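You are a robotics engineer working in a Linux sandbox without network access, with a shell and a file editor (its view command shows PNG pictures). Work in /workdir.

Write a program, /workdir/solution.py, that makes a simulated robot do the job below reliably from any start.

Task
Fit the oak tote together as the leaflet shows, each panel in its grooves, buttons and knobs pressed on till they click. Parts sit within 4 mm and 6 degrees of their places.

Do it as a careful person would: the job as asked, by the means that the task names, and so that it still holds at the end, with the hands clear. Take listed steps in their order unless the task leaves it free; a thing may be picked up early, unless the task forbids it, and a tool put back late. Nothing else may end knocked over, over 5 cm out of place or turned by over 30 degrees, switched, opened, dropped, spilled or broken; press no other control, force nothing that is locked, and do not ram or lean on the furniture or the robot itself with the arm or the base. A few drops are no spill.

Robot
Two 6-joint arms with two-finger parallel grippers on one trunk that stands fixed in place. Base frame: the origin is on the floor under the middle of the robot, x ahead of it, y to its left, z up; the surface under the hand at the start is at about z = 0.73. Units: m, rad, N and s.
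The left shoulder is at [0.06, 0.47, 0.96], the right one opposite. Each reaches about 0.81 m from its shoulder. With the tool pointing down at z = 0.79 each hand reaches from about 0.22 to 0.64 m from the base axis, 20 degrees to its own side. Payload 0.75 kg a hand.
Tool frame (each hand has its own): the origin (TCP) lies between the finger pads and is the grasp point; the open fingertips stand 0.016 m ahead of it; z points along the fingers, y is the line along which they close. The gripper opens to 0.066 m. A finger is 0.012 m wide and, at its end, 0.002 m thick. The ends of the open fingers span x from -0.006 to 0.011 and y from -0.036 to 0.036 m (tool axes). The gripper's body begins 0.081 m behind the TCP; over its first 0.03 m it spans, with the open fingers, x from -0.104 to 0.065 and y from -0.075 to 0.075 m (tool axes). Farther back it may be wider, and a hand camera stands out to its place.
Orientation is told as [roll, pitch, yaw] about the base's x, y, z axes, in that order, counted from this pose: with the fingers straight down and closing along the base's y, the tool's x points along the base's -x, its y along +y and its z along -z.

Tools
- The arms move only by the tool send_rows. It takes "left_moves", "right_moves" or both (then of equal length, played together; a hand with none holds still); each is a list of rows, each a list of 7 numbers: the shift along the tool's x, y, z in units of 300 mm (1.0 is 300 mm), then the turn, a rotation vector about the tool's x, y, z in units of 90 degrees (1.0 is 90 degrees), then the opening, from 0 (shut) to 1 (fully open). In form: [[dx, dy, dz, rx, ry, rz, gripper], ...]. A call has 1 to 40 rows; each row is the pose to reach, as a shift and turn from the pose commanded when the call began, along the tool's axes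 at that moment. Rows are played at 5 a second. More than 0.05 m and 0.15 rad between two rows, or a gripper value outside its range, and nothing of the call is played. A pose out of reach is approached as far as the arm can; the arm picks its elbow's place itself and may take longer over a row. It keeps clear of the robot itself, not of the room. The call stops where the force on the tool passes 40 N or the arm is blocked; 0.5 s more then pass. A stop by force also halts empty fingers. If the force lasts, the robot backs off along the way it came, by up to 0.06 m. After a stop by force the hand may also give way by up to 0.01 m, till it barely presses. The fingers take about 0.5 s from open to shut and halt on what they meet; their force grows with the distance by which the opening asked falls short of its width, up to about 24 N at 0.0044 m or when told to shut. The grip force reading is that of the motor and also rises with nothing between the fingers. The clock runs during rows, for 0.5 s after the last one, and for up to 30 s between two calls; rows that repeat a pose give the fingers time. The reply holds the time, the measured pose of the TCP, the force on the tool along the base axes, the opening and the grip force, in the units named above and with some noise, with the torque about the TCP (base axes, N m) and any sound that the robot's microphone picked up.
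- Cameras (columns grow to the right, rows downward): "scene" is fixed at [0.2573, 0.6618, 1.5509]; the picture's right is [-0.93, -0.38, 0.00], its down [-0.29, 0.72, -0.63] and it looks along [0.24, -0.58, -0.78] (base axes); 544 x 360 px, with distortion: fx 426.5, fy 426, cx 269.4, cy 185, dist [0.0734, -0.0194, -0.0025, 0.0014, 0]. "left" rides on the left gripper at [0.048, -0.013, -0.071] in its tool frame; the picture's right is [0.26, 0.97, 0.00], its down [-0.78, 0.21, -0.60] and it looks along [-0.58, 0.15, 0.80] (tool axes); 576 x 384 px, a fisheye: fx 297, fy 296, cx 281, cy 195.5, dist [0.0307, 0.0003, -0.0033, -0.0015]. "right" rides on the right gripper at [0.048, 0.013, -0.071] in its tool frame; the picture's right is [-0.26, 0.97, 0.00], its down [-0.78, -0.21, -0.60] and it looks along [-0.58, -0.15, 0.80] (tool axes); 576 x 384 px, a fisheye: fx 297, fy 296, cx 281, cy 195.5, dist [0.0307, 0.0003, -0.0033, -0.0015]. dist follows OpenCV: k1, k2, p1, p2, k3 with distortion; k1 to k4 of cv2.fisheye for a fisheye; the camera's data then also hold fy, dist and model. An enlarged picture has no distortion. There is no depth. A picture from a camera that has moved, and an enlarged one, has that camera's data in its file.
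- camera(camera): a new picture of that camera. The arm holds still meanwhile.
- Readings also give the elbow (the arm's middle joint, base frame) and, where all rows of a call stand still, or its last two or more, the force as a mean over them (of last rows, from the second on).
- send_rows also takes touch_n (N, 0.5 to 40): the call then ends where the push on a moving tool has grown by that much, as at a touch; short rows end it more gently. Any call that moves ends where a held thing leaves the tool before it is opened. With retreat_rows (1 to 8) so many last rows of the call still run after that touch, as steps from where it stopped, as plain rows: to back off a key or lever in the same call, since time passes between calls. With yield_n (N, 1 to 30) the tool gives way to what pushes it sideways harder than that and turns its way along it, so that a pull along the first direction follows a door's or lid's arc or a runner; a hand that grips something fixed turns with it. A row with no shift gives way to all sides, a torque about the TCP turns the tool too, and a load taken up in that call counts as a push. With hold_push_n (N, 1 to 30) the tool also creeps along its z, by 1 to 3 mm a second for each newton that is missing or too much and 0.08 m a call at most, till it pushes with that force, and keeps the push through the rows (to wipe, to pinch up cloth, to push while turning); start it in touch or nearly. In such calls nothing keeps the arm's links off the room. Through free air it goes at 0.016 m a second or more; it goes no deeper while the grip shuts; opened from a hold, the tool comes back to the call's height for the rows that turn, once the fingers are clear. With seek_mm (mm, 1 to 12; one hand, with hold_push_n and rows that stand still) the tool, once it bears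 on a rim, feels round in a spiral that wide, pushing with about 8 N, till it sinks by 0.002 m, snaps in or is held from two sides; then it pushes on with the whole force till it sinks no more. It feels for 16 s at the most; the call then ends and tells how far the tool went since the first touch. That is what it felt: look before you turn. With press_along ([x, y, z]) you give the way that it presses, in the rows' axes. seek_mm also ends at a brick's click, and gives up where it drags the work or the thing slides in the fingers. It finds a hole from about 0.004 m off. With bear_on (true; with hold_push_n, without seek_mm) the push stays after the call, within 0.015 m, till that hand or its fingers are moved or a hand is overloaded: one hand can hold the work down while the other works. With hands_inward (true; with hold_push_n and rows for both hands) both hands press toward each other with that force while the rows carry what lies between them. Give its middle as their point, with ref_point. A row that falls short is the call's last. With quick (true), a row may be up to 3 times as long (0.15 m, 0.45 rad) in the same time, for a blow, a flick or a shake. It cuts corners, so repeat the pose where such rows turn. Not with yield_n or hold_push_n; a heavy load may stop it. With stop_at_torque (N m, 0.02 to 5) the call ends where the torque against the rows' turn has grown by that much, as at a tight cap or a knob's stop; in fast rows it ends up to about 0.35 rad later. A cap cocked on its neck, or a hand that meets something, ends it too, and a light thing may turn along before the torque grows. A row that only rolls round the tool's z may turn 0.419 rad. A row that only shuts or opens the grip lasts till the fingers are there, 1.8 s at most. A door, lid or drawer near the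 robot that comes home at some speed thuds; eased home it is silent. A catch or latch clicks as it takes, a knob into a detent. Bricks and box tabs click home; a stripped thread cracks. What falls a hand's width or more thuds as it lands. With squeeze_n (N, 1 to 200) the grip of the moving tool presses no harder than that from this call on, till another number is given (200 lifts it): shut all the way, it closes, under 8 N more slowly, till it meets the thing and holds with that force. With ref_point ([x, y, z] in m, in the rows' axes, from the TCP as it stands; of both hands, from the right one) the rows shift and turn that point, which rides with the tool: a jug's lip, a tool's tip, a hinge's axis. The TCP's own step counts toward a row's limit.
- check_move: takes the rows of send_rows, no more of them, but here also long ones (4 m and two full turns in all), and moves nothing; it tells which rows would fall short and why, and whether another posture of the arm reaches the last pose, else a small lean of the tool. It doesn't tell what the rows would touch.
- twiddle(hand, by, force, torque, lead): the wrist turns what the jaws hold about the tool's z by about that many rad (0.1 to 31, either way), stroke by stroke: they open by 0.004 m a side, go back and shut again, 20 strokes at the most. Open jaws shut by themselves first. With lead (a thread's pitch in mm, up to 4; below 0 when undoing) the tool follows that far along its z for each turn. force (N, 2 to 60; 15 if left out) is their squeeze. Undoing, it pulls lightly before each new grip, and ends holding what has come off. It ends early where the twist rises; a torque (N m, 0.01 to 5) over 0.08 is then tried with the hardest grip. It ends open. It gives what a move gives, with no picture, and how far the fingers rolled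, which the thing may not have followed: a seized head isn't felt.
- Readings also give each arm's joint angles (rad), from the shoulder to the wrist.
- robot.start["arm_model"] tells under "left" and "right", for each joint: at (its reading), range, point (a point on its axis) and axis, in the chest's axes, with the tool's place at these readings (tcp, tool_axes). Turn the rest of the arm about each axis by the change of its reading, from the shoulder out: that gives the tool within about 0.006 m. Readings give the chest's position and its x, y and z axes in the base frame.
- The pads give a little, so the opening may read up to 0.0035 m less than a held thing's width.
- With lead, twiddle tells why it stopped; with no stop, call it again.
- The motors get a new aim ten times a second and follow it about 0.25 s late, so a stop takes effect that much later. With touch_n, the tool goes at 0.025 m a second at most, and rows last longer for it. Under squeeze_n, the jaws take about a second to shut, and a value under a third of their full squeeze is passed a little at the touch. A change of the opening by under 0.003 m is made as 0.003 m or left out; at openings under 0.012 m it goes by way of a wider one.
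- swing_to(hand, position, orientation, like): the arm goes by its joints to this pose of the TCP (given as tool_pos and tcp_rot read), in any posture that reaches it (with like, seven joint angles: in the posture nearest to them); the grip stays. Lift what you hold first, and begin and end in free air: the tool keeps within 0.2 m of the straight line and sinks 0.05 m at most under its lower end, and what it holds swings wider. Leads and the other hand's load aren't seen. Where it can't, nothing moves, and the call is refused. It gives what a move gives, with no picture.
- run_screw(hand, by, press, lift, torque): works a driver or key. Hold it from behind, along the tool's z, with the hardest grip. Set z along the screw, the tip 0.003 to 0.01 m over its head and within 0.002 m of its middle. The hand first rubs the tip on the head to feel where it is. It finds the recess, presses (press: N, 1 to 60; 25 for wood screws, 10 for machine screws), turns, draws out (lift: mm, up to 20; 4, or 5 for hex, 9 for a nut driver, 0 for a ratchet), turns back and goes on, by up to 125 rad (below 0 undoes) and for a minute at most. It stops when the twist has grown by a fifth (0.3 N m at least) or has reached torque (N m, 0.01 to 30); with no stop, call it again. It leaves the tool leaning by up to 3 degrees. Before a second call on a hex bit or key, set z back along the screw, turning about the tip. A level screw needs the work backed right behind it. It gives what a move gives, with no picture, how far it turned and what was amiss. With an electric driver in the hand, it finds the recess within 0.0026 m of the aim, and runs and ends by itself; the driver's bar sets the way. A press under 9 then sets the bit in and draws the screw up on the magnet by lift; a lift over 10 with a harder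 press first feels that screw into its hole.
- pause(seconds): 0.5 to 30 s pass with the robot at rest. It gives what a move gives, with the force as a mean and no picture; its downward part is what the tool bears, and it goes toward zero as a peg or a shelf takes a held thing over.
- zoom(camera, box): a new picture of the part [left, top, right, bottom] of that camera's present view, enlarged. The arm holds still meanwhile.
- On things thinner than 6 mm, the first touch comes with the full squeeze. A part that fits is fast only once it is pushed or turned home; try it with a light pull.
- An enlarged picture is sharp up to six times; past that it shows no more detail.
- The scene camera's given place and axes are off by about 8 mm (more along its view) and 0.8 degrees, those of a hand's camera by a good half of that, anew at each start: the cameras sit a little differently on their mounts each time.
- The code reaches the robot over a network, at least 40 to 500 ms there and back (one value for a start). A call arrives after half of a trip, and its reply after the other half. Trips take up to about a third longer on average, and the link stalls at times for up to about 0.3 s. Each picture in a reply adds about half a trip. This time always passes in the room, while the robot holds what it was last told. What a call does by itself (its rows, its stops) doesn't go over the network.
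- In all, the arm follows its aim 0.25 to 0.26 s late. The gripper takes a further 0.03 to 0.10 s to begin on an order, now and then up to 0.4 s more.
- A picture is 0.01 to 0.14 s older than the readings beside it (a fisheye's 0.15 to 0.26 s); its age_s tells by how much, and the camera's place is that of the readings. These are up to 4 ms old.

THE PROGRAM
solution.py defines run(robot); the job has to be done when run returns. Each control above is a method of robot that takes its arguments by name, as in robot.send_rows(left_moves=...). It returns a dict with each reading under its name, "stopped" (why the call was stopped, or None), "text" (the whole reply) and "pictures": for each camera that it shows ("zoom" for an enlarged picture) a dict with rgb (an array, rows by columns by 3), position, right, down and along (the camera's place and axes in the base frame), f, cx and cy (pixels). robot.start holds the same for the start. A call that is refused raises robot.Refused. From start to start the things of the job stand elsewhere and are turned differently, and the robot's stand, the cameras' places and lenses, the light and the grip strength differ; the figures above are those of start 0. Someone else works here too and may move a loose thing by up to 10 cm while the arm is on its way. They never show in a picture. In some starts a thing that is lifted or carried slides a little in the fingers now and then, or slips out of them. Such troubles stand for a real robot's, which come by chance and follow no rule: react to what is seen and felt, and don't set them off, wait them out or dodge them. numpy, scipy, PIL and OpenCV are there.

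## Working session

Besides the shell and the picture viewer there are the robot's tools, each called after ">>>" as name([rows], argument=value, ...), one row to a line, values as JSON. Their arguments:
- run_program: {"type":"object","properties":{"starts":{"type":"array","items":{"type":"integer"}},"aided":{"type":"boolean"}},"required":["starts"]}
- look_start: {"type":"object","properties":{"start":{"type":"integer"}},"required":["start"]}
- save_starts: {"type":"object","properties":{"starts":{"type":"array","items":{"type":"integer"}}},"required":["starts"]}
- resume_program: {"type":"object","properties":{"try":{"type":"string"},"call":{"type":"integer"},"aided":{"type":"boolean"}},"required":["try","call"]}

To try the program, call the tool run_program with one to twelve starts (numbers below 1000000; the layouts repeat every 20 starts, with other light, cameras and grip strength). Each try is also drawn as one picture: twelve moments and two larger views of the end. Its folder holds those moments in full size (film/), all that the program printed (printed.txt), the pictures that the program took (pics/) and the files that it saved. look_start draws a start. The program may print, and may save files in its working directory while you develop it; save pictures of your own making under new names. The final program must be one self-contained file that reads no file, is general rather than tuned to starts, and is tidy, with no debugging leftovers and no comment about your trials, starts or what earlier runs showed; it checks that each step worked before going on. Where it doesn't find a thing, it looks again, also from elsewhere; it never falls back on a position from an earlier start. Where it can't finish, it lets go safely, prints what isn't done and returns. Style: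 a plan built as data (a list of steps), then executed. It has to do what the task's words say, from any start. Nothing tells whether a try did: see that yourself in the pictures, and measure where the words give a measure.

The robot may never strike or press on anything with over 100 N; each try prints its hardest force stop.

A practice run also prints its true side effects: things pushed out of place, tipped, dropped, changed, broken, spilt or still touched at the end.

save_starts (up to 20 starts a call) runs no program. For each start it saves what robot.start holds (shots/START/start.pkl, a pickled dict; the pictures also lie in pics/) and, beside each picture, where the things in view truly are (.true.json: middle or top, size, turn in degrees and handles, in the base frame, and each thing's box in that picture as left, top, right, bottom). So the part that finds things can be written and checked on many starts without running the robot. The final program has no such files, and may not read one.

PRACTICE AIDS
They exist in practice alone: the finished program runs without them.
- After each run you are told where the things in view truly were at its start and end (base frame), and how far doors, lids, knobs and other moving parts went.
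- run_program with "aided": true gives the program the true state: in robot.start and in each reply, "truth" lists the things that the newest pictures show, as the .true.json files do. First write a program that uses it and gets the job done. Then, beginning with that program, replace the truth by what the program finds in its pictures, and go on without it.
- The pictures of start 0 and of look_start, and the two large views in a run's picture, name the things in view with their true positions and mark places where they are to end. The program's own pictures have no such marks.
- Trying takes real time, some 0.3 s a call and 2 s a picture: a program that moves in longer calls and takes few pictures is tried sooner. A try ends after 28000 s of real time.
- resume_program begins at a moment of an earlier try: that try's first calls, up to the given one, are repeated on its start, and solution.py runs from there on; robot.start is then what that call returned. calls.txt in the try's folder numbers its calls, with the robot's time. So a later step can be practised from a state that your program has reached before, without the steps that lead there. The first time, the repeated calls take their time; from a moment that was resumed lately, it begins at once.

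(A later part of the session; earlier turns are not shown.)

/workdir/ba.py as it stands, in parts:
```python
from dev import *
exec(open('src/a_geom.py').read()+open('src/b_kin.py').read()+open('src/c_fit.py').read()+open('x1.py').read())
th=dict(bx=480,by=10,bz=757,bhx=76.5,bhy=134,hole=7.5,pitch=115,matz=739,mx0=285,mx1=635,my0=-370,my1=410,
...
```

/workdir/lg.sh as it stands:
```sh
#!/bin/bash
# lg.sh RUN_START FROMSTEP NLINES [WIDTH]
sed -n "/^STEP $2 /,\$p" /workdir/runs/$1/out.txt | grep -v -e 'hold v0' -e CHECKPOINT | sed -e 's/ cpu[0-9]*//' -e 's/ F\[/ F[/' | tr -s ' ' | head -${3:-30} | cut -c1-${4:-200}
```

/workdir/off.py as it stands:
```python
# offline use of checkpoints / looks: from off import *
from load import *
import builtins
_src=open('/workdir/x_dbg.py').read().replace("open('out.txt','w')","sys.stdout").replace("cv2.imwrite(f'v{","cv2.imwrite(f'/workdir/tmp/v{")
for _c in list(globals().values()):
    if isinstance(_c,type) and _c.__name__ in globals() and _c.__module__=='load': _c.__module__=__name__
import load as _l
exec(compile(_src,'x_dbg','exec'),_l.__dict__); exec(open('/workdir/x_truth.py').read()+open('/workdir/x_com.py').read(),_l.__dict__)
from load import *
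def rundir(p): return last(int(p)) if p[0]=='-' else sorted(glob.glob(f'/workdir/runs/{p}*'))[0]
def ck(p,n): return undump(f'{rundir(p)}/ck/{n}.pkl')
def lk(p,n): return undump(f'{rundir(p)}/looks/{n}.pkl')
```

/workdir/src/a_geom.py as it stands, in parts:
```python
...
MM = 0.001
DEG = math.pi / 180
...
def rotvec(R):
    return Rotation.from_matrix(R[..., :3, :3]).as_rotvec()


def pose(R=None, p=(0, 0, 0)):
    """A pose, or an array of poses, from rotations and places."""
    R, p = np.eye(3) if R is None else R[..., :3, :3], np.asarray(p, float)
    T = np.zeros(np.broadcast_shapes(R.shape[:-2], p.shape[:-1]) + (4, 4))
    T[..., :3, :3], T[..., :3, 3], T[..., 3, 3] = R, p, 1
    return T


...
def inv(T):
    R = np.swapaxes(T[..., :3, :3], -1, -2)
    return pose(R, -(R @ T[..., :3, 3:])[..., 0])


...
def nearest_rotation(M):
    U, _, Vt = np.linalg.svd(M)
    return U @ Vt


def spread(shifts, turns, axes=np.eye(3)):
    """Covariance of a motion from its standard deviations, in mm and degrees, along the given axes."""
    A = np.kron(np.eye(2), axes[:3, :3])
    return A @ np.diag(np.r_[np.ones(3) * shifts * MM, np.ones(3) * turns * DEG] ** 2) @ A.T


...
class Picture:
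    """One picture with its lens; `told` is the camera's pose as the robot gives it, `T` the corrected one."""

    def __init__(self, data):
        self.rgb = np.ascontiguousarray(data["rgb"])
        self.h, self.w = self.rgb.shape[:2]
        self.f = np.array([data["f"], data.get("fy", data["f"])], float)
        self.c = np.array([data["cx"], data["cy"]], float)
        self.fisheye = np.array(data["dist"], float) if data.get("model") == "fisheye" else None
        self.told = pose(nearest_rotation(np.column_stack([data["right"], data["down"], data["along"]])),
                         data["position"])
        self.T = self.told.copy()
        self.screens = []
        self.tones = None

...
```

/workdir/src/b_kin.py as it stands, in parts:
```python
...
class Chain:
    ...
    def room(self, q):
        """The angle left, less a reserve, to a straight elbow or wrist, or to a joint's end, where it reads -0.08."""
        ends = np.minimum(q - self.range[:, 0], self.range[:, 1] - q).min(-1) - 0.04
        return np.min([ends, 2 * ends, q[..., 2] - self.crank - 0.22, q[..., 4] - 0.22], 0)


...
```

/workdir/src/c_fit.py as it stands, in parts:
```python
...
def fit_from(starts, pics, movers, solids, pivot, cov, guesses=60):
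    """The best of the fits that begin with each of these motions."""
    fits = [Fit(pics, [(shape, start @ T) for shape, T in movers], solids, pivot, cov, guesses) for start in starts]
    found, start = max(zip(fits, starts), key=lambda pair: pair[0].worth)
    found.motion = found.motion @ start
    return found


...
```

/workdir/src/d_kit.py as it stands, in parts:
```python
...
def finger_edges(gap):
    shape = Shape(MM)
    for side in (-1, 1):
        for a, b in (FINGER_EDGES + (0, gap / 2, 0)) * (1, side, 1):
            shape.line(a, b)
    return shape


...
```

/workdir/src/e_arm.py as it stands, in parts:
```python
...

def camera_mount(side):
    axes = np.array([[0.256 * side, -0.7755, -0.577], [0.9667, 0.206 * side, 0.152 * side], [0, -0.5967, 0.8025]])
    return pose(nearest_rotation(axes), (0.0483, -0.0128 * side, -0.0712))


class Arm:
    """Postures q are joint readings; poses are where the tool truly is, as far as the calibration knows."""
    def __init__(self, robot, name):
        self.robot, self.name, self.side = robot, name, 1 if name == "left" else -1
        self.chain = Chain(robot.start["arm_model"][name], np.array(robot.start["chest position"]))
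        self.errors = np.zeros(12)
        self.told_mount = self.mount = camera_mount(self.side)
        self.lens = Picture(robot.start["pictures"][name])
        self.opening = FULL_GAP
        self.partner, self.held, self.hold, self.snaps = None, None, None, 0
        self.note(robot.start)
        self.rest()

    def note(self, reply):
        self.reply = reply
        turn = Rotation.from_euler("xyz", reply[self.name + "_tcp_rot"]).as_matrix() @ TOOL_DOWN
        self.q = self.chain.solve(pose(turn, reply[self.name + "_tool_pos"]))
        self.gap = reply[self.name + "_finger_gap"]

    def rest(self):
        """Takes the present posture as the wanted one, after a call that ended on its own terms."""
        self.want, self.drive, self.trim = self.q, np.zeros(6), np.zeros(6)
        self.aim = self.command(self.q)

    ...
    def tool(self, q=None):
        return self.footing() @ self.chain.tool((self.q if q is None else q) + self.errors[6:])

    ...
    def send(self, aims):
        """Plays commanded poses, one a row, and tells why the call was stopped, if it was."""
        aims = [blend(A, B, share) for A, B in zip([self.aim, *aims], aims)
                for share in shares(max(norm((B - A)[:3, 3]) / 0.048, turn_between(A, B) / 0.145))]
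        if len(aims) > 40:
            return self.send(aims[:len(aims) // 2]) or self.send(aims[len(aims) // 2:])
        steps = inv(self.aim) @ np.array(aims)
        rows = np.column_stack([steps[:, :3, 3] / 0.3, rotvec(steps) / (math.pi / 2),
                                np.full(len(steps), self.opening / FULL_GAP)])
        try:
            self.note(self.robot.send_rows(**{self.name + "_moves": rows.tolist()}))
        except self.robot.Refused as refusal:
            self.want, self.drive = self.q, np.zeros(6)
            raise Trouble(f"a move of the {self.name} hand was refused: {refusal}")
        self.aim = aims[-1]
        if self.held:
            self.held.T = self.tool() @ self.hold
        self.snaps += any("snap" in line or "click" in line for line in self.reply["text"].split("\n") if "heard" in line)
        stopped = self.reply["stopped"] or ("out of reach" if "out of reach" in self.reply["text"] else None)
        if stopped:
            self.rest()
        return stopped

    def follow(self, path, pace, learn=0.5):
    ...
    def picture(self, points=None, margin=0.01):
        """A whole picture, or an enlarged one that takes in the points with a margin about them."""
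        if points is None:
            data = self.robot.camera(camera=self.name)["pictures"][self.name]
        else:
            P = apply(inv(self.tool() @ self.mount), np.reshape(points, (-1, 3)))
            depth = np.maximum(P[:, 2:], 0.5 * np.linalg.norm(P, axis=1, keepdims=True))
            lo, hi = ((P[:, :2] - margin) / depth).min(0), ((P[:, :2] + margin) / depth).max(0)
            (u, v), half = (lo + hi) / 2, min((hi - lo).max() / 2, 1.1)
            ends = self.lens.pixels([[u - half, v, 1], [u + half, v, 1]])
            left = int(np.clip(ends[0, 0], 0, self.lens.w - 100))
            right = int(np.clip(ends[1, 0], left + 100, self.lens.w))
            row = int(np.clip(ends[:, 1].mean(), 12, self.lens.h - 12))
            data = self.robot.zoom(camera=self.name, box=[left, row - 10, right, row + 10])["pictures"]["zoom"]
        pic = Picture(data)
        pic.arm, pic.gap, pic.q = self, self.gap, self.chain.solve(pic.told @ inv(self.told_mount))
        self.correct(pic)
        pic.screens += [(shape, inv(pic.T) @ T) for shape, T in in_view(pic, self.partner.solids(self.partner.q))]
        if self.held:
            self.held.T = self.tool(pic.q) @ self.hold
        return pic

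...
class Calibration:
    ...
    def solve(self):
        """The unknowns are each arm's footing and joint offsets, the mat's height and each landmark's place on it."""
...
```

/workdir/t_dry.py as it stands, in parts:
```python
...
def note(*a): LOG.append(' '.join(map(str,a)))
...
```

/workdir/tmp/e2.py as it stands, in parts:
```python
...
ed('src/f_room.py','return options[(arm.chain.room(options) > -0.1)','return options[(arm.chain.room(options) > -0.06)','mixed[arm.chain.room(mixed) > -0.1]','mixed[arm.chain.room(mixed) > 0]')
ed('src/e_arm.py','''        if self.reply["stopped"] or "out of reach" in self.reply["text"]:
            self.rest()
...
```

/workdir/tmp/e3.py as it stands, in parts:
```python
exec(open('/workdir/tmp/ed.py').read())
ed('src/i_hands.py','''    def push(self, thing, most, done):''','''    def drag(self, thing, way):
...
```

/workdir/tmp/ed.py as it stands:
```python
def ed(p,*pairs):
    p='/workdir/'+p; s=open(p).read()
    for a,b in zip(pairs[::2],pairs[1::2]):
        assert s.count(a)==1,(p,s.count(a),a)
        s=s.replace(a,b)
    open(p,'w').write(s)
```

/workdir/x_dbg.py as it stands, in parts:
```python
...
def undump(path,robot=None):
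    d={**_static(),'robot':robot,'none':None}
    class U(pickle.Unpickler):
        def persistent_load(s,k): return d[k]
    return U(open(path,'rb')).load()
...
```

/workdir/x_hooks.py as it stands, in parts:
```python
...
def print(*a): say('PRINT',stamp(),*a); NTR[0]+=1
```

```bash
cd /workdir && for r in 035_start80 035_start83 035_start86 035_start87 035_start90 035_start91 035_start95 035_start98; do echo $r; ./lg.sh $r 17 80 190 | grep -E "bore|measure|push|let go|!!|PRINT" | sed 's/^\[[^]]*\]//'; done | cut -c1-200
```

```text
035_start80
 !! call 989 None ['stops so far: 1, the hardest at 40 N']
 !! call 991 None ['stops so far: 1, the hardest at 40 N']
 !! call 993 None ['stops so far: 1, the hardest at 40 N']
 !! call 995 None ['stops so far: 1, the hardest at 40 N']
 !! call 996 None ['stops so far: 1, the hardest at 40 N']
 !! call 998 None ['stops so far: 1, the hardest at 40 N']
 !! call 999 None ['stops so far: 1, the hardest at 40 N']
 !! call 1000 None ['stops so far: 1, the hardest at 40 N']
 !! call 1001 None ['stops so far: 1, the hardest at 40 N']
 !! call 1003 None ['stops so far: 1, the hardest at 40 N']
 !! call 1004 None ['stops so far: 1, the hardest at 40 N']
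 !! call 1005 None ['stops so far: 1, the hardest at 40 N']
 !! call 1006 None ['stops so far: 1, the hardest at 40 N']
 !! call 1009 None ['stops so far: 1, the hardest at 40 N']
PRINT [1009 t2162 m374] far knob: the knob has slipped in the fingers
 !! call 1012 None ['stops so far: 1, the hardest at 40 N']
 !! call 1013 None ['stops so far: 1, the hardest at 40 N']
 !! call 1016 None ['stops so far: 1, the hardest at 40 N']
 !! call 1019 None ['stops so far: 1, the hardest at 40 N']
 !! call 1020 None ['stops so far: 1, the hardest at 40 N']
 !! call 1021 None ['stops so far: 1, the hardest at 40 N']
 !! call 1022 None ['stops so far: 1, the hardest at 40 N']
 !! call 1025 None ['stops so far: 1, the hardest at 40 N']
 !! call 1026 None ['stops so far: 1, the hardest at 40 N']
 !! call 1027 None ['stops so far: 1, the hardest at 40 N']
 !! call 1028 None ['stops so far: 1, the hardest at 40 N']
 !! call 1029 None ['stops so far: 1, the hardest at 40 N']
 !! call 1030 None ['stops so far: 1, the hardest at 40 N']
 !! call 1031 None ['stops so far: 1, the hardest at 40 N']
 !! call 1032 None ['stops so far: 1, the hardest at 40 N']
 !! call 1033 None ['stops so far: 1, the hardest at 40 N']
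 bore -1.0,-0.7,1.1:3 -0.4,-0.4,0.9:4 -0.8,-0.1,1.0:6 -1.0,-0.2,0.8:7 -1.0,-0.2,0.8:10 -2.0,-0.5,0.3:8 -1.6,-0.4,0.3:14 -2.4,-1.0,0.2:10
 let go at [537.9 12. 920.6] [0.1 0.5] F[12.2, 9.3, 4.3] gap 25.1
 !! call 1034 None ['stops so far: 1, the hardest at 40 N']
 !! call 1035 None ['stops so far: 1, the hardest at 40 N']
 !! call 1036 None ['stops so far: 1, the hardest at 40 N']
 measure [ 1. 0. 1.8 -0.2 -0.2 -0.7] 0.68 v[293, 294] 
 push knob 30
 !! call 1039 None ['stops so far: 1, the hardest at 40 N']
 !! call 1040 None ['stops so far: 1, the hardest at 40 N']
 !! call 1042 None ['stops so far: 1, the hardest at 40 N']
 !! call 1043 None ['stops so far: 1, the hardest at 40 N']
 !! call 1044 None ['stops so far: 1, the hardest at 40 N']
 !! call 1045 None ['stops so far: 1, the hardest at 40 N']
 !! call 1046 None ['stops so far: 1, the hardest at 40 N']
 !! call 1047 None ['stops so far: 1, the hardest at 40 N']
 !! call 1048 None ['stops so far: 1, the hardest at 40 N']
 !! call 1049 None ['stops so far: 1, the hardest at 40 N']
 !! call 1050 None ['stops so far: 1, the hardest at 40 N']
 !! call 1051 None ['stops so far: 1, the hardest at 40 N']
 !! call 1052 None ['stops so far: 1, the hardest at 40 N']
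 !! call 1053 None ['stops so far: 1, the hardest at 40 N']
 !! call 1054 None ['stops so far: 1, the hardest at 40 N']
 !! call 1055 None ['stops so far: 1, the hardest at 40 N']
 !! call 1056 None ['stops so far: 1, the hardest at 40 N']
 !! call 1057 None ['heard: snap', 'stops so far: 1, the hardest at 40 N']
 !! call 1058 None ['stops so far: 1, the hardest at 40 N']
 bore -0.9,0.9,1.5:1 -1.7,1.6,1.5:1 -1.6,1.4,1.3:8 -2.3,2.4,1.2:4 -2.5,2.7,0.9:6 -1.9,2.3,0.7:8 -1.4,1.9,0.7:13 -1.7,2.1,0.6:13 -2.7,3.4,0.6:11 -1.2,4.8,0.1:13*
 !! call 1059 None ['stops so far: 1, the hardest at 40 N']
 !! call 1060 None ['stops so far: 1, the hardest at 40 N']
035_start83
 bore -0.2,2.0,0.3:9 0.3,2.1,0.2:9 0.2,2.0,0.2:11 -0.5,1.6,0.2:10 -0.5,1.6,0.2:11 -1.3,1.3,-0.0:10 -0.7,1.7,-0.1:15 -0.1,1.9,-0.5:19
 let go at [ 536.8 -193.1 920.5] [-0. 0.2] F[-9.9, -6.6, -3.4] gap 25.3
 measure [ 1. 0.3 2.3 -0.1 0.3 0.6] 0.64 v[343, 344] 
 push knob 30
 !! call 1182 None ['heard: snap']
 bore -1.9,-1.7,-0.7:-2 -1.7,-1.9,-1.8:2 -1.8,-1.7,-1.8:4 -1.6,-1.6,-1.8:7 -1.5,-1.7,-2.0:8 -1.9,-2.1,-2.6:14 -2.1,-2.1,-3.0:11*
 measure [ 0.2 0.2 1.7 0.1 -0.1 0.5] 0.58 v[346, 347] clicked
 bore -0.1,0.0,4.1:2 -0.1,-0.0,0.8:5 0.1,0.6,0.6:11 0.1,0.6,0.5:10 -0.7,0.3,0.7:9 -1.0,0.1,0.7:11 -0.7,0.3,0.6:14 -0.7,0.4,0.5:15
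 let go at [ 420.6 -192.8 918.9] [ 0.1 -0.1] F[5.4, 3.8, 4.6] gap 25.2
 measure [ 0.4 -2.3 1.4 0.1 0.1 0.2] 0.59 v[359, 360] 
 push knob 30
 !! call 1247 None ['heard: snap']
 bore -0.5,-0.0,3.0:-3 -1.0,0.1,2.8:0 -1.9,-0.3,2.0:1 -2.7,-1.0,-1.5:-2 -1.5,-0.5,-1.8:10 -0.9,-0.1,-1.9:12 -1.3,-0.4,-1.9:9 -1.2,-0.4,-2.0:14 -1.0,-1.3,-2.6:15 -1.6,-0.7,-3.1:12*
 measure [ 1.3 -1.6 0.8 -0.2 -0.9 0.6] 0.40 v[362, 363] clicked
035_start86
 bore -1.3,-1.6,1.3:3 -0.9,0.3,0.8:10 -1.1,0.3,0.8:6 -1.7,-0.3,0.6:6 -1.5,0.3,0.4:11 -2.3,-0.7,0.7:8 -1.8,-0.1,0.5:15 -2.3,-0.3,0.5:12
 let go at [582.5 -40.3 923. ] [0.1 0.2] F[9.3, 8.5, 1.6] gap 25.7
 measure [ 1. 0.5 2.2 -0.3 0.3 0.1] 0.66 v[260, 261] 
 push knob 30
 !! call 926 None ['heard: snap']
 bore -0.6,-0.2,0.6:6 -0.0,-0.5,0.4:7 0.2,-1.5,0.4:8 -0.4,-1.1,0.3:9 -0.4,-1.1,0.2:12 -0.3,-1.2,0.2:13 -1.0,-1.3,-0.7:15 -1.4,-2.0,-1.2:15*
 measure [ 0.2 0.4 1.6 -0.1 0.5 0.1] 0.62 v[263, 264] clicked
 bore -1.1,-0.2,1.0:2 -0.9,0.3,0.9:8 -1.2,-0.3,0.9:4 -1.6,-1.8,0.9:2 -1.5,-1.8,0.8:7 -1.2,-1.3,0.6:7 -1.8,-2.3,0.7:8 -1.5,-1.8,0.6:13
 let go at [468.1 -42.9 919.5] [-0. 0.2] F[9.2, 12.1, 2.3] gap 25.4
 measure [ 0.8 0.5 1.7 -0. -0.2 -0.8] 0.52 v[276, 277] 
 push knob 30
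 !! call 998 None ['heard: snap']
 bore -0.8,-1.5,-0.4:-2 -0.5,-0.8,-1.2:6 0.5,-0.7,-1.5:12 -0.8,-1.5,-1.5:6 -0.7,-1.2,-1.5:12 -0.5,-0.8,-2.0:13 -0.7,-0.8,-2.2:14 -1.2,-1.5,-2.7:12*
 measure [ 0.5 0.5 0.7 -0.3 0.5 -0.8] 0.54 v[279, 280] clicked
035_start87
 bore -0.5,0.3,2.5:7 -0.9,0.3,2.5:6 -1.7,-0.2,2.5:4 -1.8,-0.5,2.5:7 -1.4,-0.3,2.3:8 -1.9,-0.9,2.3:9 -2.1,-0.8,0.6:14 -2.7,-1.0,-0.4:13
 let go at [585.4 -40.5 920.3] [-0.5 0.8] F[-9.5, -10.1, -2.4] gap 25.5
 measure [ 0.3 0.6 2.3 -0.5 -0.1 -0. ] 0.61 v[294, 295] 
 push knob 30
 !! call 1042 None ['heard: snap']
 bore 0.7,0.6,1.0:3 -0.0,0.8,0.8:4 0.0,0.3,0.8:5 0.4,-1.0,0.5:6 0.2,-0.4,0.5:8 0.5,-0.8,0.4:11 -0.1,-1.4,-0.1:11*
 measure [ 0.1 0.6 1. -0.1 0.4 0. ] 0.63 v[297, 298] clicked
 bore -0.0,0.1,0.8:2 0.1,0.5,0.7:8 -0.0,0.5,0.7:7 -0.7,-0.3,0.9:7 -0.5,0.1,0.8:5 -0.4,0.3,0.6:13 -1.0,-0.1,0.7:7 -0.9,0.1,0.6:13
 let go at [472. -39.8 921.8] [0. 0.5] F[-7.5, -9.0, -3.2] gap 25.3
 measure [ 0.4 0.7 1.7 -0.1 -0.4 0.2] 0.53 v[310, 311] 
 push knob 30
 !! call 1107 None ['heard: snap']
 bore 0.3,-0.7,-1.9:4 0.8,-0.3,-2.2:10 0.7,-0.3,-2.2:13 0.3,-1.2,-2.5:9 0.2,-1.4,-3.1:16 -0.8,-1.5,-3.0:10 -0.7,-1.3,-3.0:18 -0.4,-1.4,-3.4:14*
 measure [ 0.5 0.7 0.2 -1.3 0.4 0.1] 0.50 v[313, 314] clicked
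035_start90
 bore -2.1,-1.6,1.2:-4 -0.7,-0.8,0.6:1 -2.0,-1.8,0.6:-2 -2.2,-2.0,0.5:0 -2.1,-1.9,0.4:5 -1.7,-1.5,0.3:8 -2.2,-1.4,-0.1:6 -1.8,-1.0,-0.2:13
 let go at [526.9 -93.9 919.4] [-0.1 0.3] F[-6.2, -6.1, -3.7] gap 25.8
 measure [ 0.4 -0.2 1.2 0.5 0.1 0. ] 0.52 v[285, 286] 
 push knob 30
 !! call 1022 None ['heard: snap']
 bore -0.7,-0.1,0.1:4 0.6,0.0,-1.0:15 0.3,-0.3,-1.2:16 -0.7,-0.5,-1.6:14 -0.6,-0.2,-2.2:19 -1.1,-0.6,-2.3:16 -1.1,-0.6,-2.3:20 -1.0,-1.0,-2.7:20*
 measure [ 0.4 -0.2 1. 0.2 -0.1 0.1] 0.51 v[288, 289] clicked
 bore -0.4,0.6,4.9:6 -1.0,-0.1,1.5:8 -0.6,0.1,1.3:9 -0.9,-0.3,1.3:7 -0.7,-0.0,1.3:12 -0.2,0.5,1.0:17 -0.3,0.3,1.0:15 -0.8,0.0,0.9:15
 let go at [413.4 -92.2 919.2] [-0.1 0.1] F[-0.1, 1.5, 0.3] gap 25.3
 measure [-0.1 -0.5 1.7 -0.1 0.6 0.2] 0.65 v[301, 302] 
 push knob 30
 !! call 1085 None ['heard: snap']
 bore 0.6,-0.6,-1.8:4 0.6,-0.6,-1.9:6 0.6,-0.6,-1.9:3 0.8,-0.4,-2.0:9 0.6,-0.4,-2.1:9 -1.4,-1.9,-2.4:4 -1.3,-1.8,-2.4:10 -1.0,-1.4,-2.8:9 -0.2,-1.0,-2.9:14*
 measure [-0.3 -0.4 1.7 0.1 0.8 0.3] 0.73 v[304, 305] clicked
035_start91
 bore -2.3,0.6,1.7:4 -1.1,0.5,1.1:9 -0.7,0.8,1.0:10 -1.1,-0.0,1.0:9 -0.9,-0.0,1.0:13 -1.6,-1.0,0.5:11 -1.9,-1.5,-1.8:13 -2.6,-1.0,-4.5:14
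 let go at [535. 8.1 914.4] [-0.6 -0. ] F[5.8, 6.4, -0.5] gap 25.2
 measure [ 1.1 -0.6 1.9 0.1 0.2 0.2] 0.54 v[275, 276] 
 push knob 30
 !! call 960 None ['heard: snap']
 bore 1.4,0.1,1.0:4 1.1,0.4,0.8:10 -0.4,0.9,1.1:4 -0.5,0.9,1.0:6 -0.3,1.3,0.6:7 0.5,1.9,0.1:13 0.2,1.8,0.0:15 -0.0,2.1,-0.3:15*
 measure [ 0.7 -0.8 0.8 -0.1 0.1 0.2] 0.49 v[278, 279] clicked
 bore -0.9,0.7,1.3:6 -1.0,0.6,1.3:9 -1.7,-0.0,1.2:6 -1.7,0.4,1.2:14 -2.0,-0.4,1.2:8 -1.7,0.4,1.1:18 -1.5,0.2,1.1:17 -2.3,-0.2,-1.1:16
 let go at [418.9 9.3 917.9] [ 0.1 -0.2] F[8.2, 13.9, 3.5] gap 25.8
 measure [ 0.9 -0.6 1.9 -0.3 0.4 0.4] 0.48 v[291, 292] 
 push knob 30
 !! call 1028 None ['heard: snap']
 bore 0.9,-0.8,-0.5:6 1.2,-0.7,-0.6:6 0.9,-1.0,-0.8:11 0.6,-1.0,-0.9:10 0.2,-1.5,-1.2:7 -0.6,-2.1,-1.4:9 -0.4,-2.0,-1.4:12 -0.4,-2.0,-1.4:16 -0.6,-2.0,-1.8:12*
 measure [ 0.8 -0.5 0.6 -0.3 1. 0.6] 0.46 v[294, 295] clicked
035_start95
 !! call 1040 None ['heard: snap']
 bore -1.8,-2.0,1.0:-0 -1.0,-0.8,0.7:7 -1.3,-0.6,0.7:8 -1.1,-0.8,0.6:7 -1.4,-0.9,0.6:9 -1.5,-1.3,0.6:10 -1.2,-1.0,0.5:15 -2.1,-1.6,-0.2:13*
 let go at [539.3 19.8 918.1] [-0.5 0.1] F[5.7, 6.2, 1.6] gap 25.2
 measure [ 1.2 -0.8 0.6 0.1 0.2 0.3] 0.48 v[303, 304] clicked
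 bore -0.2,0.6,0.8:10 -0.9,0.4,0.9:5 -1.0,-0.2,0.9:6 -1.0,-0.2,0.9:11 -1.8,-1.0,0.9:6 -1.5,-1.0,0.9:9 -1.3,-0.7,0.7:17 -1.8,-1.3,0.8:14
 let go at [424.7 15.2 919.6] [-0.5 0.2] F[-2.6, -5.4, -3.8] gap 25.3
 measure [ 2.3 -1.5 1.6 -0.2 0.6 0.3] 0.56 v[316, 317] 
 push knob 30
 !! call 1106 None ['heard: snap']
 bore 0.3,-0.8,-0.4:-2 0.8,-0.5,-0.7:8 1.1,-0.4,-0.9:11 1.1,-0.3,-0.9:10 0.2,-0.3,-1.1:10 0.1,-0.9,-1.4:14 -0.2,-1.0,-1.8:11*
 measure [ 1.4 -1. 0.4 -0. 1.5 0.5] 0.55 v[319, 320] clicked
035_start98
 bore -1.1,-0.4,4.5:-0 -1.4,-0.5,1.9:3 0.1,-0.1,0.4:11 -0.5,-0.5,0.4:7 0.3,-0.2,0.3:13 0.3,-0.3,0.3:12 -1.1,-0.8,0.2:8 -0.7,-0.7,-0.0:11
 let go at [ 538.4 -187.5 920.3] [-0.1 0.4] F[-0.3, -0.4, -3.8] gap 25.4
 measure [0.3 0.3 1.7 0.3 0.8 0.4] 0.64 v[258, 259] 
 push knob 30
 !! call 919 None ['heard: snap']
 bore -3.0,-0.0,0.1:-2 -1.6,0.9,-1.5:8 -1.7,0.8,-1.6:10 -2.1,0.5,-2.0:12 -2.6,0.5,-2.1:11 -3.2,0.4,-2.3:9 -3.3,0.4,-2.3:11 -3.3,0.0,-2.8:11*
 measure [-0. 0.4 1.6 -0.1 0.5 0.4] 0.67 v[261, 262] clicked
 !! call 964 None ['heard: snap']
 bore 1.0,0.8,0.8:7 1.2,0.7,0.5:8 1.5,0.9,0.4:7 1.4,0.8,0.3:11 0.5,0.5,0.4:8 0.4,0.4,0.3:12 0.2,0.4,0.2:14 -0.1,0.4,-1.1:12*
 let go at [ 421.7 -188.6 918.7] [0.2 0.2] F[1.3, 0.7, 0.5] gap 25.9
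 measure [ 0.2 -0.4 0.4 -0.4 0.4 0.5] 0.47 v[274, 275] clicked
```

```bash
cd /workdir && export OMP_NUM_THREADS=1 OPENBLAS_NUM_THREADS=1 && cat > t_q2.py <<'E'
from off import *
np.set_printoptions(precision=1,suppress=True,linewidth=200)
import glob
all_=[]
for r in sorted(glob.glob('runs/02[6-9]_start*')+glob.glob('runs/03[0-5]_start*')):
    fs=sorted(glob.glob(f'{r}/ck/*.pkl'),key=lambda f:int(f.split('/')[-1][:-4]))
    if not fs: continue
    try: job=undump(fs[0])
    except Exception as e: continue
    for a in job.room.arms:
        D=inv(a.told_mount)@a.mount; all_.append((r[-7:],a.name,*np.round(D[:3,3]*1e3,1),*np.round(rotvec(D)/DEG,1)))
A=np.array([x[2:] for x in set(all_)]); print(len(A),A.mean(0),A.std(0),A.min(0),A.max(0))
print(np.sort(A[:,2]))
E
python t_q2.py; grep -n "def calibrate" -A42 src/g_find.py; ./lg.sh 035_start80 0 2000 200 | grep -n -m1 -B14 -A6 "stops so far"
```

```text
104 [-0.4  0.3 -0.1 -0.   0.  -0.1] [2.8 2.5 5.  0.2 0.3 0.3] [ -8.9  -4.4 -11.3  -0.8  -0.8  -0.7] [ 8.1  5.6 13.7  0.5  0.7  0.6]
[-11.3 -11.3 -11.2 -10.4 -10.2 -10.1  -9.6  -7.6  -7.4  -7.4  -7.1  -6.9  -5.9  -5.7  -5.2  -5.1  -4.6  -4.   -3.9  -3.9  -3.8  -3.7  -3.7  -3.6  -3.6  -3.3  -3.2  -3.   -2.6  -2.6  -2.5  -2.5  -2.5
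  -2.4  -2.3  -2.1  -2.   -2.   -1.9  -1.4  -1.1  -1.1  -1.   -0.9  -0.6  -0.5  -0.4  -0.3  -0.1   0.1   0.3   0.5   0.6   0.7   0.7   0.8   0.8   0.9   1.    1.1   1.2   1.2   1.2   1.2   1.2   1.3
   1.3   1.4   1.5   1.5   1.7   1.8   1.8   2.    2.1   2.1   2.6   2.8   3.3   3.6   3.6   3.7   3.7   3.7   4.    4.    4.1   4.5   4.6   5.    5.2   5.6   5.8   5.9   5.9   6.6   6.7   6.8   7.1
   7.6   8.6  11.9  12.5  13.7]
53:def calibrate(room):
54-    """Sights the base board from several postures of each arm. Gives the calibration and the pictures."""
55-    calibration, base, pics, target = Calibration(room.arms), None, [], np.array([0.48, -0.06, TABLE])
56-    elsewhere = itertools.cycle((0.15, -0.27, -0.06))
57-    for arm in room.arms:
58-        room.park(arm.partner)
59-        seen = 0
60-        for distance, swing, tilt, roll in SIGHTINGS * 3:
61-            reach = 0.23 if base else 0.3
62-            pic = look_at(room, arm, target, distance, swing, tilt, reach, roll) if seen < len(SIGHTINGS) else None
63-            if pic is None:
64-                continue
65-            if not any(one.arm is arm for one in pics):
66-                arm.find_mount([pic, arm.picture(arm.tool()[:3, 3], 0.055)])
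67-            pics.append(pic)
68-            found, T = sight_board(pic, base)
69-            if found:
70-                base = base or Thing("base", upright(T[:3, 3], yaw_of(T)))
71-                calibration.add(pic, base, found, T)
72-                calibration.solve()
73-                seen += 1
74-            if base:
75-                target = base.T[:3, 3]
76-            else:
77-                target = (board_guesses(pic, 4) + [shift(0.48, next(elsewhere), TABLE)])[0][:3, 3]
78-        if seen < 3:
79-            raise Trouble(f"the {arm.name} camera does not find the base board")
80-    for pic in pics:
81-        pic.arm.correct(pic)
82-    return calibration, pics
83-
84-
85-def look_round(room, base, turned=0):
86-    """Pictures of the table on both sides of the base board, each place from several sides."""
87-    pics = []
88-    for arm in room.arms[::-1]:
89-        for x, y, swings in SURVEY:
90-            target = np.array([*(base.T[:2, 3] + (x, y * arm.side)), TABLE + 0.03])
91-            pics += [look_at(room, arm, target, 0.35, swing + turned, 28, 0.23) for swing in swings]
92-        room.park(arm)
93-    return [pic for pic in pics if pic]
94-
95-
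234- seated 2 [-0.1 1.3 0.2] [0.3 1.4 0.2] F[1.2, 1.7, 3.5] gap 4.9
235- let go at [ 480.6 -104.6 796.4] [0.2 0.1] F[1.2, 1.7, 3.5] gap 4.9
236-[650 t1430 m374] measure [-0.4 -1.6 0.7 0.5 0.1 0.2] 0.54 v[176, 177] 
237-STEP 12 far left button [650 t1430 m374]
238-[656 t1447 m374] sight button [ 0.8 -0.7 -0.4] 4deg tilt 22 0.69 v[178, 179, 180]
239-[656 t1447 m374] pick left button [648. 258. 736.] p[ 0. 0. 12.] az-15 t40 room 0.11
240- see v181 [-0.1 -0.1 0.1 -0.1 1.3 0.5] 0.76/17
241- shut [ 0.2 1.1 -0.4 -0.1 0.1 0.2] F[-15.6, 5.3, 3.6] gap 49.7
242- hold v182 own SLIP [-2.9 0.1 -4.7 -2.4 -4.9 -7.2] 0.31/2 0.71/11 gap 29.2
243- hold v183 side SLIP [-6.7 0.4 -9.2 1.2 -2.8 -2.4] 0.03/-2 0.90/2 gap 29.2
244- hold settled [-2.9 0.1 -4.8 -2.5 -4.8 -7.3]
245-[668 t1474 m374] set down left at [345. 226. 765.] lean
246- hold v184 own [ 0.2 0. -0.2 -0. 0.4 -0. ] 0.70/11 0.69/10 gap 29.2
247- let go at [345.8 224.6 765.9] [-0.6 21.5] F[-2.0, 0.5, 12.0] gap 28.9
248: !! call 676 stopped in row 1 (left hand): the force on the tool passed its limit at 40 N (the readings are from after the stop); the commanded pose is now the measured one ['stops so far: 1, the hard
249- !! call 677 None ['stops so far: 1, the hardest at 40 N']
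250- !! call 678 None ['stops so far: 1, the hardest at 40 N']
251- !! call 679 None ['stops so far: 1, the hardest at 40 N']
252- !! call 681 None ['stops so far: 1, the hardest at 40 N']
253- !! call 683 None ['stops so far: 1, the hardest at 40 N']
254-[684 t1514 m374] sight button [-1. 1.2 1.3] 1deg tilt 1 0.70 v[185, 186, 187]
```

```bash
cd /workdir && sed -n 669,680p runs/035_start80/calls.txt | cut -c1-420; ./lg.sh 035_start80 12 40 200 | grep -v "stops so far"; sed -n 1,50p src/g_find.py
```

```text
669 1485.8 s send_rows
670 1486.1 s zoom
671 1488.7 s send_rows
672 1490.3 s send_rows
673 1491.5 s send_rows
674 1492.8 s send_rows
675 1494.4 s send_rows
676 1495.4 s send_rows
677 1498.0 s send_rows
678 1499.9 s send_rows
679 1503.9 s send_rows
680 1504.3 s zoom
STEP 12 far left button [650 t1430 m374]
[656 t1447 m374] sight button [ 0.8 -0.7 -0.4] 4deg tilt 22 0.69 v[178, 179, 180]
[656 t1447 m374] pick left button [648. 258. 736.] p[ 0. 0. 12.] az-15 t40 room 0.11
 see v181 [-0.1 -0.1 0.1 -0.1 1.3 0.5] 0.76/17
 shut [ 0.2 1.1 -0.4 -0.1 0.1 0.2] F[-15.6, 5.3, 3.6] gap 49.7
 hold v182 own SLIP [-2.9 0.1 -4.7 -2.4 -4.9 -7.2] 0.31/2 0.71/11 gap 29.2
 hold v183 side SLIP [-6.7 0.4 -9.2 1.2 -2.8 -2.4] 0.03/-2 0.90/2 gap 29.2
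 hold settled [-2.9 0.1 -4.8 -2.5 -4.8 -7.3]
[668 t1474 m374] set down left at [345. 226. 765.] lean
 hold v184 own [ 0.2 0. -0.2 -0. 0.4 -0. ] 0.70/11 0.69/10 gap 29.2
 let go at [345.8 224.6 765.9] [-0.6 21.5] F[-2.0, 0.5, 12.0] gap 28.9
[684 t1514 m374] sight button [-1. 1.2 1.3] 1deg tilt 1 0.70 v[185, 186, 187]
[684 t1514 m374] pick left button [347. 226. 761.] p[ 0. 0. 12.] az30 t10 room 0.53
 see v188 [-0.3 -0.7 -0. 0.5 0.2 1. ] 0.78/18
 shut [-1.3 1.7 -1.4 0.1 0.3 0.1] F[-2.7, 2.6, 0.4] gap 51.0
 hold v189 own [ 0.9 -0.1 -1.7 -0.3 -0. 0.1] 0.72/12 0.73/12 gap 30.0
[694 t1532 m374] fit left p[ 1. -1. 10.] az-45 t10 drop 0 room 0.32
 look v[190, 191] miss [-0.1 0.7 35.4] rot [-0.2 -0.8 -0.1] sc [50 50 90] tote [ 0.1 -2.5 0.1] F[-14.5, 8.9, -1.3] gap 30.0
 look v[192, 193] miss [-1. -1. 9.3] rot [ 0.2 -0.2 -0.4] sc [51 44 85] tote [-0.7 0.2 0.1] F[-8.2, 6.3, 2.3] gap 30.0


# --------------------------------------------------------------------------------------
# Finding the base board, and calibrating the arms on it
# --------------------------------------------------------------------------------------
def board_guesses(pic, least):
    """Places of the base board that fit at least so many of its six holes to dark spots in a picture."""
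    z = TABLE + MAT + BOARD
    xy = np.stack(np.meshgrid(np.arange(0.2, 0.85, 1.5 * MM), np.arange(-0.6, 0.6, 1.5 * MM), indexing="ij"), -1)
    uv = pic.project(np.dstack([xy, np.full(xy.shape[:2], z)]))
    light = sample(pic.tone()[..., 0], uv)
    dark = cv2.blur(cv2.morphologyEx(light, cv2.MORPH_BLACKHAT, np.ones((13, 13), np.uint8)), (7, 7))
    peaks = (dark == cv2.dilate(dark, np.ones((15, 15), np.uint8))) & (dark > 0.25) & pic.inside(uv, 4)
    spots = (xy[peaks] @ (1, 1j))[np.argsort(-dark[peaks])[:40]]
    holes = np.array(HOLES) @ (1, 1j)
    guesses = []
    for a, b in itertools.permutations(spots, 2):
        if abs(abs(b - a) / PITCH - 1) < 0.1:
            for i, j in ((0, 1), (0, 3), (1, 4), (1, 2)):
                turn = (b - a) / (holes[j] - holes[i])
                centre = a - holes[i] * turn
                misses = np.abs((centre + holes * turn)[:, None] - spots).min(1)
                guesses.append((np.maximum(1 - (misses / (12 * MM)) ** 2, 0).sum(), centre, turn))
    kept = []
    for votes, centre, turn in sorted(guesses, key=lambda g: -g[0]):
        if votes > least - 0.7 and len(kept) < 3 and all(abs(centre - T[:2, 3] @ (1, 1j)) > 0.03 for T in kept):
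            kept.append(upright((centre.real, centre.imag, z), wrap(np.angle(turn), math.pi)))
    return kept


def sight_board(pic, known):
    """The fit of the base board in a picture from an uncalibrated camera, and its pose there."""
    guesses = [T for T in board_guesses(pic, 4 if known else 5) if not known or norm((T - known.T)[:2, 3]) < PITCH / 2]
    fits = [(Fit([pic], [(SHAPES["base"], T)], [], T[:3, 3], spread((5, 5, 12), (2.5, 2.5, 2)), 200), T) for T in guesses]
    found, T = max(fits, key=lambda f: f[0].support, default=(None, None))
    return (found, found.motion @ T) if found and found.score > 0.45 and found.support > 18 else (None, None)


def look_at(room, arm, target, distance, swing, tilt, reach, roll=0):
    """A picture of all within `reach` of the target; `swing` is counted from the arm's own bearing on it."""
    bearing = math.atan2(*(target - arm.chain.shoulder)[1::-1])
    T = room.viewpoint(arm, target, distance, bearing + swing * arm.side * DEG, tilt * DEG, roll * arm.side * DEG)
    if T is None:
        return None
    room.set_opening(arm, FULL_GAP)
    room.make_way(arm, [T])
    room.go(arm, T)
    pic = arm.picture(target, reach)
    pic.screens += [(one.held.shape, inv(pic.T) @ one.held.T) for one in room.arms if one.held]
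    return pic
```

```bash
cd /workdir && cat > tmp/e1.py <<'E'
exec(open('/workdir/tmp/ed.py').read())
ed('src/e_arm.py','''def camera_mount(side):
    axes = np.array([[0.256 * side, -0.7755, -0.577], [0.9667, 0.206 * side, 0.152 * side], [0, -0.5967, 0.8025]])
    return pose(nearest_rotation(axes), (0.0483, -0.0128 * side, -0.0712))


''','',
'''        self.told_mount = self.mount = camera_mount(self.side)
''','',
'''        self.note(robot.start)
        self.rest()
''','''        self.note(robot.start)
        self.rest()
        self.mount = inv(self.tool()) @ self.lens.T
''',
'''        self.reply = reply
        turn =''','''        turn =''',
'''            self.note(self.robot.send_rows(**{self.name + "_moves": rows.tolist()}))
''','''            reply = self.robot.send_rows(**{self.name + "_moves": rows.tolist()})
''',
'''        self.aim = aims[-1]
        if self.held:
            self.held.T = self.tool() @ self.hold
        self.snaps += any("snap" in line or "click" in line for line in self.reply["text"].split("\\n") if "heard" in line)
        stopped = self.reply["stopped"] or ("out of reach" if "out of reach" in self.reply["text"] else None)
''','''        self.aim = aims[-1]
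        self.note(reply)
        self.partner.note(reply)
        if self.held:
            self.held.T = self.tool() @ self.hold
        self.snaps += any("snap" in line or "click" in line for line in reply["text"].split("\\n") if "heard" in line)
        stopped = reply["stopped"] or ("out of reach" if "out of reach" in reply["text"] else None)
''',
'''        pic.arm, pic.gap, pic.q = self, self.gap, self.chain.solve(pic.told @ inv(self.told_mount))
''','''        pic.arm, pic.gap, pic.q = self, self.gap, self.q
''',
'''            self.held.T = self.tool(pic.q) @ self.hold
        return pic''','''            self.held.T = self.tool() @ self.hold
        return pic''',
'''        for pic in pics:
            pic.T, pic.screens = self.told_mount, []
        starts = pose(None, np.array(list(itertools.product((-5, 0, 5), (-5, 0, 5), (-9, -4.5, 0, 4.5, 9)))) * MM)
        found = fit_from(starts, pics, [(finger_edges(pics[0].gap), np.eye(4))], [], self.told_mount[:3, 3], spread(2.5, 0.5), 100)
        self.mount = inv(found.motion) @ self.told_mount
''','''        for pic in pics:
            pic.T, pic.screens = self.mount, []
        shifts = np.array(list(itertools.product((-5, 0, 5), (-5, 0, 5), range(-15, 16, 5)))) * MM @ self.mount[:3, :3].T
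        found = fit_from(pose(None, shifts), pics, [(finger_edges(pics[0].gap), np.eye(4))], [], self.mount[:3, 3], spread(2.5, 0.5), 100)
        self.mount = inv(found.motion) @ self.mount
''')
ed('src/a_geom.py','''    """One picture with its lens; `told` is the camera's pose as the robot gives it, `T` the corrected one."""''','''    """One picture with its lens; `T` is the camera's pose."""''',
'''        self.told = pose(nearest_rotation(np.column_stack([data["right"], data["down"], data["along"]])),
                         data["position"])
        self.T = self.told.copy()
''','''        self.T = pose(nearest_rotation(np.column_stack([data["right"], data["down"], data["along"]])), data["position"])
''')
E
python tmp/e1.py; grep -n "\.reply\|told" src/*.py x_*.py t_dry.py t_d3.py | cut -c1-160; grep -n "pic\.q\|pics\[.*\]\.q" src/*.py | cut -c1-200; cat t_dry.py
```

```text
src/a_geom.py:146:    """The covariance of a twist about one point, told about another."""
x_cal.py:11:        arm.note(robot.swing_to(hand=arm.name,position=T[:3,3].tolist(),orientation=e.tolist(),like=arm.reply[arm.name+'_joint angles'])); arm.want=
x_dbg.py:19:    r=arm.reply; n=arm.name
x_e2.py:7:        r=osend(s,aims,**k); LOG.append((s.name,s.chain.solve(s.aim),s.q,s.reply[s.name+'_contact_force'],s.reply[s.name+'_wrist_torque'],s.chain.jaco
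x_e3.py:12:                pic=Picture(r['pictures']['zoom' if j else arm.name]); B=pic.told@inv(arm.told_mount)
x_hooks.py:61:    log=[]; f0=np.array(s.reply[s.name+'_contact_force']); rec=[]
x_hooks.py:63:        d=(apply(s.tool(),point)-apply(T,point))*1e3; log.append(f"{d[0]:.1f},{d[1]:.1f},{d[2]:.1f}:{s.reply[s.name+'_contact_force'][2]-f0[2]:.0f
x_hooks.py:64:        rec.append((s.chain.solve(s.aim),s.q,s.reply[s.name+'_contact_force'],s.chain.jacobian(s.q))); return done(h)
src/e_arm.py:203:        pic.arm, pic.gap, pic.q = self, self.gap, self.q
src/e_arm.py:211:        pic.T = self.tool(pic.q) @ self.mount
src/e_arm.py:234:        tcp = pic.arm.tool(pic.q)[:3, 3]
src/e_arm.py:236:        self.sightings.append((pic.arm, pic.q, landmark, inv(pic.T) @ seen, np.linalg.inv(cov)))
src/i_hands.py:45:        thing, tool = arm.held, arm.tool(next((pic.q for pic in pics if pic.arm is arm), None))
src/i_hands.py:89:        thing.T = arm.tool(pics[-1].q) @ arm.hold
src/j_job.py:84:        tool, posts = arm.tool(pics[0].q), [mate for mate in self.mates if mate is not base]
# dry run of the plan with an ideal robot: t_dry.py [-v] N...
from off import *
import time, load
V='-v' in sys.argv; LOG=[]
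def note(*a): LOG.append(' '.join(map(str,a)))
def follow(s,path,pace=0,learn=0):
    s.q=s.want=np.atleast_2d(path)[-1]
    if s.held: s.held.T=s.tool()@s.hold
Arm.follow=follow
def grip(s,o,rows=0): s.opening=o; s.gap=o if o else s.pinch
Hands.read_grooves=lambda *a:None
Arm.grip=grip
Arm.picture=lambda s,*a,**k:None
Hands.inspect=lambda s,arm,**k:True; Fitting.look=lambda *a:None
Hands.check_hold=lambda s,arm:None
class F: score=1; motion=np.eye(4)
Hands.locate=lambda *a,**k:F
def sight(s,arm,thing):
    for d,sw,t in((.3,0,20),(.19,-40,28),(.19,40,28)):
        b=math.atan2(*(thing.middle()-arm.chain.shoulder)[1::-1]); T=s.room.viewpoint(arm,thing.middle(),d,b+sw*arm.side*DEG,t*DEG)
        if T is None: note('NOVIEW'); continue
        s.room.set_opening(arm,FULL_GAP); s.room.make_way(arm,[T]); s.room.go(arm,T)
    thing.checked=True
Hands.sight=sight
@hook(Hands,'take')
def _(old,s,arm,thing,G,d,c=PLAIN): arm.pinch=HANDLING[thing.kind].width(G); return old(s,arm,thing,G,d,c)
def enter(s,which): s.arm.slide(s.tool_at(s.heights[which[0]]+9*MM)); s.arm.slide(s.tool_at(s.heights[which[0]]-5*MM))
Fitting.enter=enter; Fitting.press=Fitting.seat
def sure(s,step): s.tote[step.name].T=s.tote['base'].T@step.place; s.home.add(step.name)
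Job.make_sure=sure
def short(G): z=G[:3,2]; p=apply(G,PINCH)*1e3; return f'({p[0]:.0f},{p[2]:.0f})t{math.degrees(math.acos(-z[2])):.0f}'
@hook(Hands,'pick')
def _(old,s,arm,thing,G,c):
    r=arm.room(c.tool(thing.T@G)); note(('FETCH '+thing.kind+' ' if job.fetched else '')+arm.name[0].upper()+short(G)+(f' skew{np.round(rotvec(c.skew)[[0,2]]/DEG)}' if c.skew[1,1]<1 else '')+('^' if c.higher else '')+('|' if c.slack<.009 else '')+(' LOWERED gap' if c.lowered else '')+(f' room{r:.2f}' if r<.05 else '')); return old(s,arm,thing,G,c)
@hook(Hands,'hand_over')
def _(old,s,arm,G,p): note('PASS'+short(G)); return old(s,arm,G,p)
@hook(Hands,'set_down')
def _(old,s,arm,p,r): note(f'REST{np.round(r[:3,3]*1e3).astype(int)}'+('lying' if r[2,2]<.5 else '')+('lean' if turn_between(p,r)>.1 else '')); return old(s,arm,p,r)
@hook(Fitting,'run')
def _(old,s):
    r=min(s.arm.room(s.tool_at(h)) for h in (s.drop,s.step.rise+.012)); g=s.arm.boxes(s.arm.posture(s.tool_at(s.drop)),HANDLING[s.step.kind].opening(inv(s.arm.hold)),False).gap(s.room.obstacles())
    old(s); note('>'+(f' drop{s.drop*1e3:.0f}' if s.drop else '')+(f' room{r:.2f}' if r<.1 else '')+(f' gap{g*1e3:.1f}' if g<.003 else '')+('' if s.watcher else ' NOWATCH')); return True
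Job.find_tote=lambda s:note('!! DRAWN')
load.print=lambda *a:note('!!',*a)
for n in map(int,[a for a in sys.argv[1:] if a!='-v']):
    job,base=undump(f'tmp/found{n}.pkl'); job.home=set(); job.drawn=0; job.fetched=job.astray=job.in_doubt=None; job.moves,job.failures,job.presses=Counter(),Counter(),Counter(); job.room.fringe=FRINGE.at(job.room.mat.T); t=time.time(); out=[]
    for th in job.room.things: th.checked=th.placed=th.clicked=False; th.judged=None; th.signs=np.zeros(4)
    for a in job.room.arms: a.snaps=0; a.partner=job.room.arms[a.side>0]
    for k,step in enumerate(PLAN):
        LOG.clear()
        try:
            while step.name not in job.home: job.do(step)
        except Trouble as e: dump((job,step),f'tmp/fail{n}.pkl'); out.append(f'{k}: '+' '.join(LOG[:3])+' FAIL'); break
        line=' '.join(LOG)
        if V or any(w in line for w in('!!','drop','room','REST','NO','gap','skew')) or line.count('PASS')>1: out.append(f'{k}: {line}')
    print(n,f'{time.time()-t:.0f}s',' | '.join(out),flush=True)
```

```bash
cd /workdir && export OMP_NUM_THREADS=1 OPENBLAS_NUM_THREADS=1 && cat >> x_dbg.py <<'E'
_note=Arm.note
def _noted(s,r): s.reply={k:v for k,v in r.items() if k!='pictures'}; _note(s,r)
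Arm.note=_noted
E
sed -i "s/def extra(r): return \[l for l in r\['text'\].split('\\\\n') if l and not l.startswith(('t:',/def extra(r): return [l for l in r['text'].split('\\\\n') if l and not l.startswith(('stops so far','t:',/" x_dbg.py; grep -n "def extra" x_dbg.py; ls runs/035_start93/ck | sort -n | awk '$1+0>940 && $1+0<1000'; sed -n 978,990p runs/035_start93/calls.txt; ls runs/035_start93/pics | awk '$1+0>=975 && $1+0<990'; ls runs/035_start93/pics | tail -3; cat load.py dev.py | head -50
```

```text
17:def extra(r): return [l for l in r['text'].split('\n') if l and not l.startswith(('stops so far','t:','left_','right_','chest','left j','right j'))]
947.pkl
980.pkl
987.pkl
978 2129.8 s send_rows
979 2131.0 s send_rows
980 2133.6 s send_rows
981 2133.8 s zoom
982 2134.2 s zoom
983 2140.6 s send_rows
984 2143.6 s send_rows
985 2143.9 s zoom
986 2149.0 s send_rows
987 2149.2 s zoom
988 2155.0 s send_rows
989 2155.3 s zoom
990 2159.1 s send_rows
975_zoom.json
975_zoom.png
976_zoom.json
976_zoom.png
978_zoom.json
978_zoom.png
979_zoom.json
979_zoom.png
988_zoom.json
988_zoom.png
989_zoom.json
989_zoom.png
997_zoom.png
999_zoom.json
999_zoom.png
from dev import *
for _f in sorted(glob.glob('/workdir/src/*.py')): exec(compile(open(_f).read(),_f,'exec'))
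import pickle,glob,os,json,sys
import numpy as np, cv2
np.set_printoptions(precision=4,suppress=True,linewidth=160)
def sheet(ims,cols,path='tmp/a.png',scale=1.0,rgb=True):
    h=max(i.shape[0] for i in ims); w=max(i.shape[1] for i in ims)
    out=np.zeros((h*((len(ims)+cols-1)//cols),w*cols,3),np.uint8)
    for k,i in enumerate(ims):
        if i.ndim==2: i=np.dstack([i]*3)
        out[k//cols*h:k//cols*h+i.shape[0],k%cols*w:k%cols*w+i.shape[1]]=i
    if scale!=1: out=cv2.resize(out,None,fx=scale,fy=scale,interpolation=cv2.INTER_AREA if scale<1 else cv2.INTER_CUBIC)
    cv2.imwrite(path,out[...,::-1] if rgb else out)
def last(n=-1): return sorted(glob.glob('runs/*'))[n]
def draw(pic,items,solids=(),scale=1,col=(0,255,0),im=None,g=None):
    if im is None: im=cv2.resize(pic.rgb,None,fx=scale,fy=scale,interpolation=cv2.INTER_CUBIC)
    if items:
        P,uv,n,ids=g['edge_points'](pic,items,list(solids),100000)
        for u in np.round((uv+.5)*scale-.5).astype(int):
            if 0<=u[1]<im.shape[0] and 0<=u[0]<im.shape[1]: im[u[1],u[0]]=col
    return im
```

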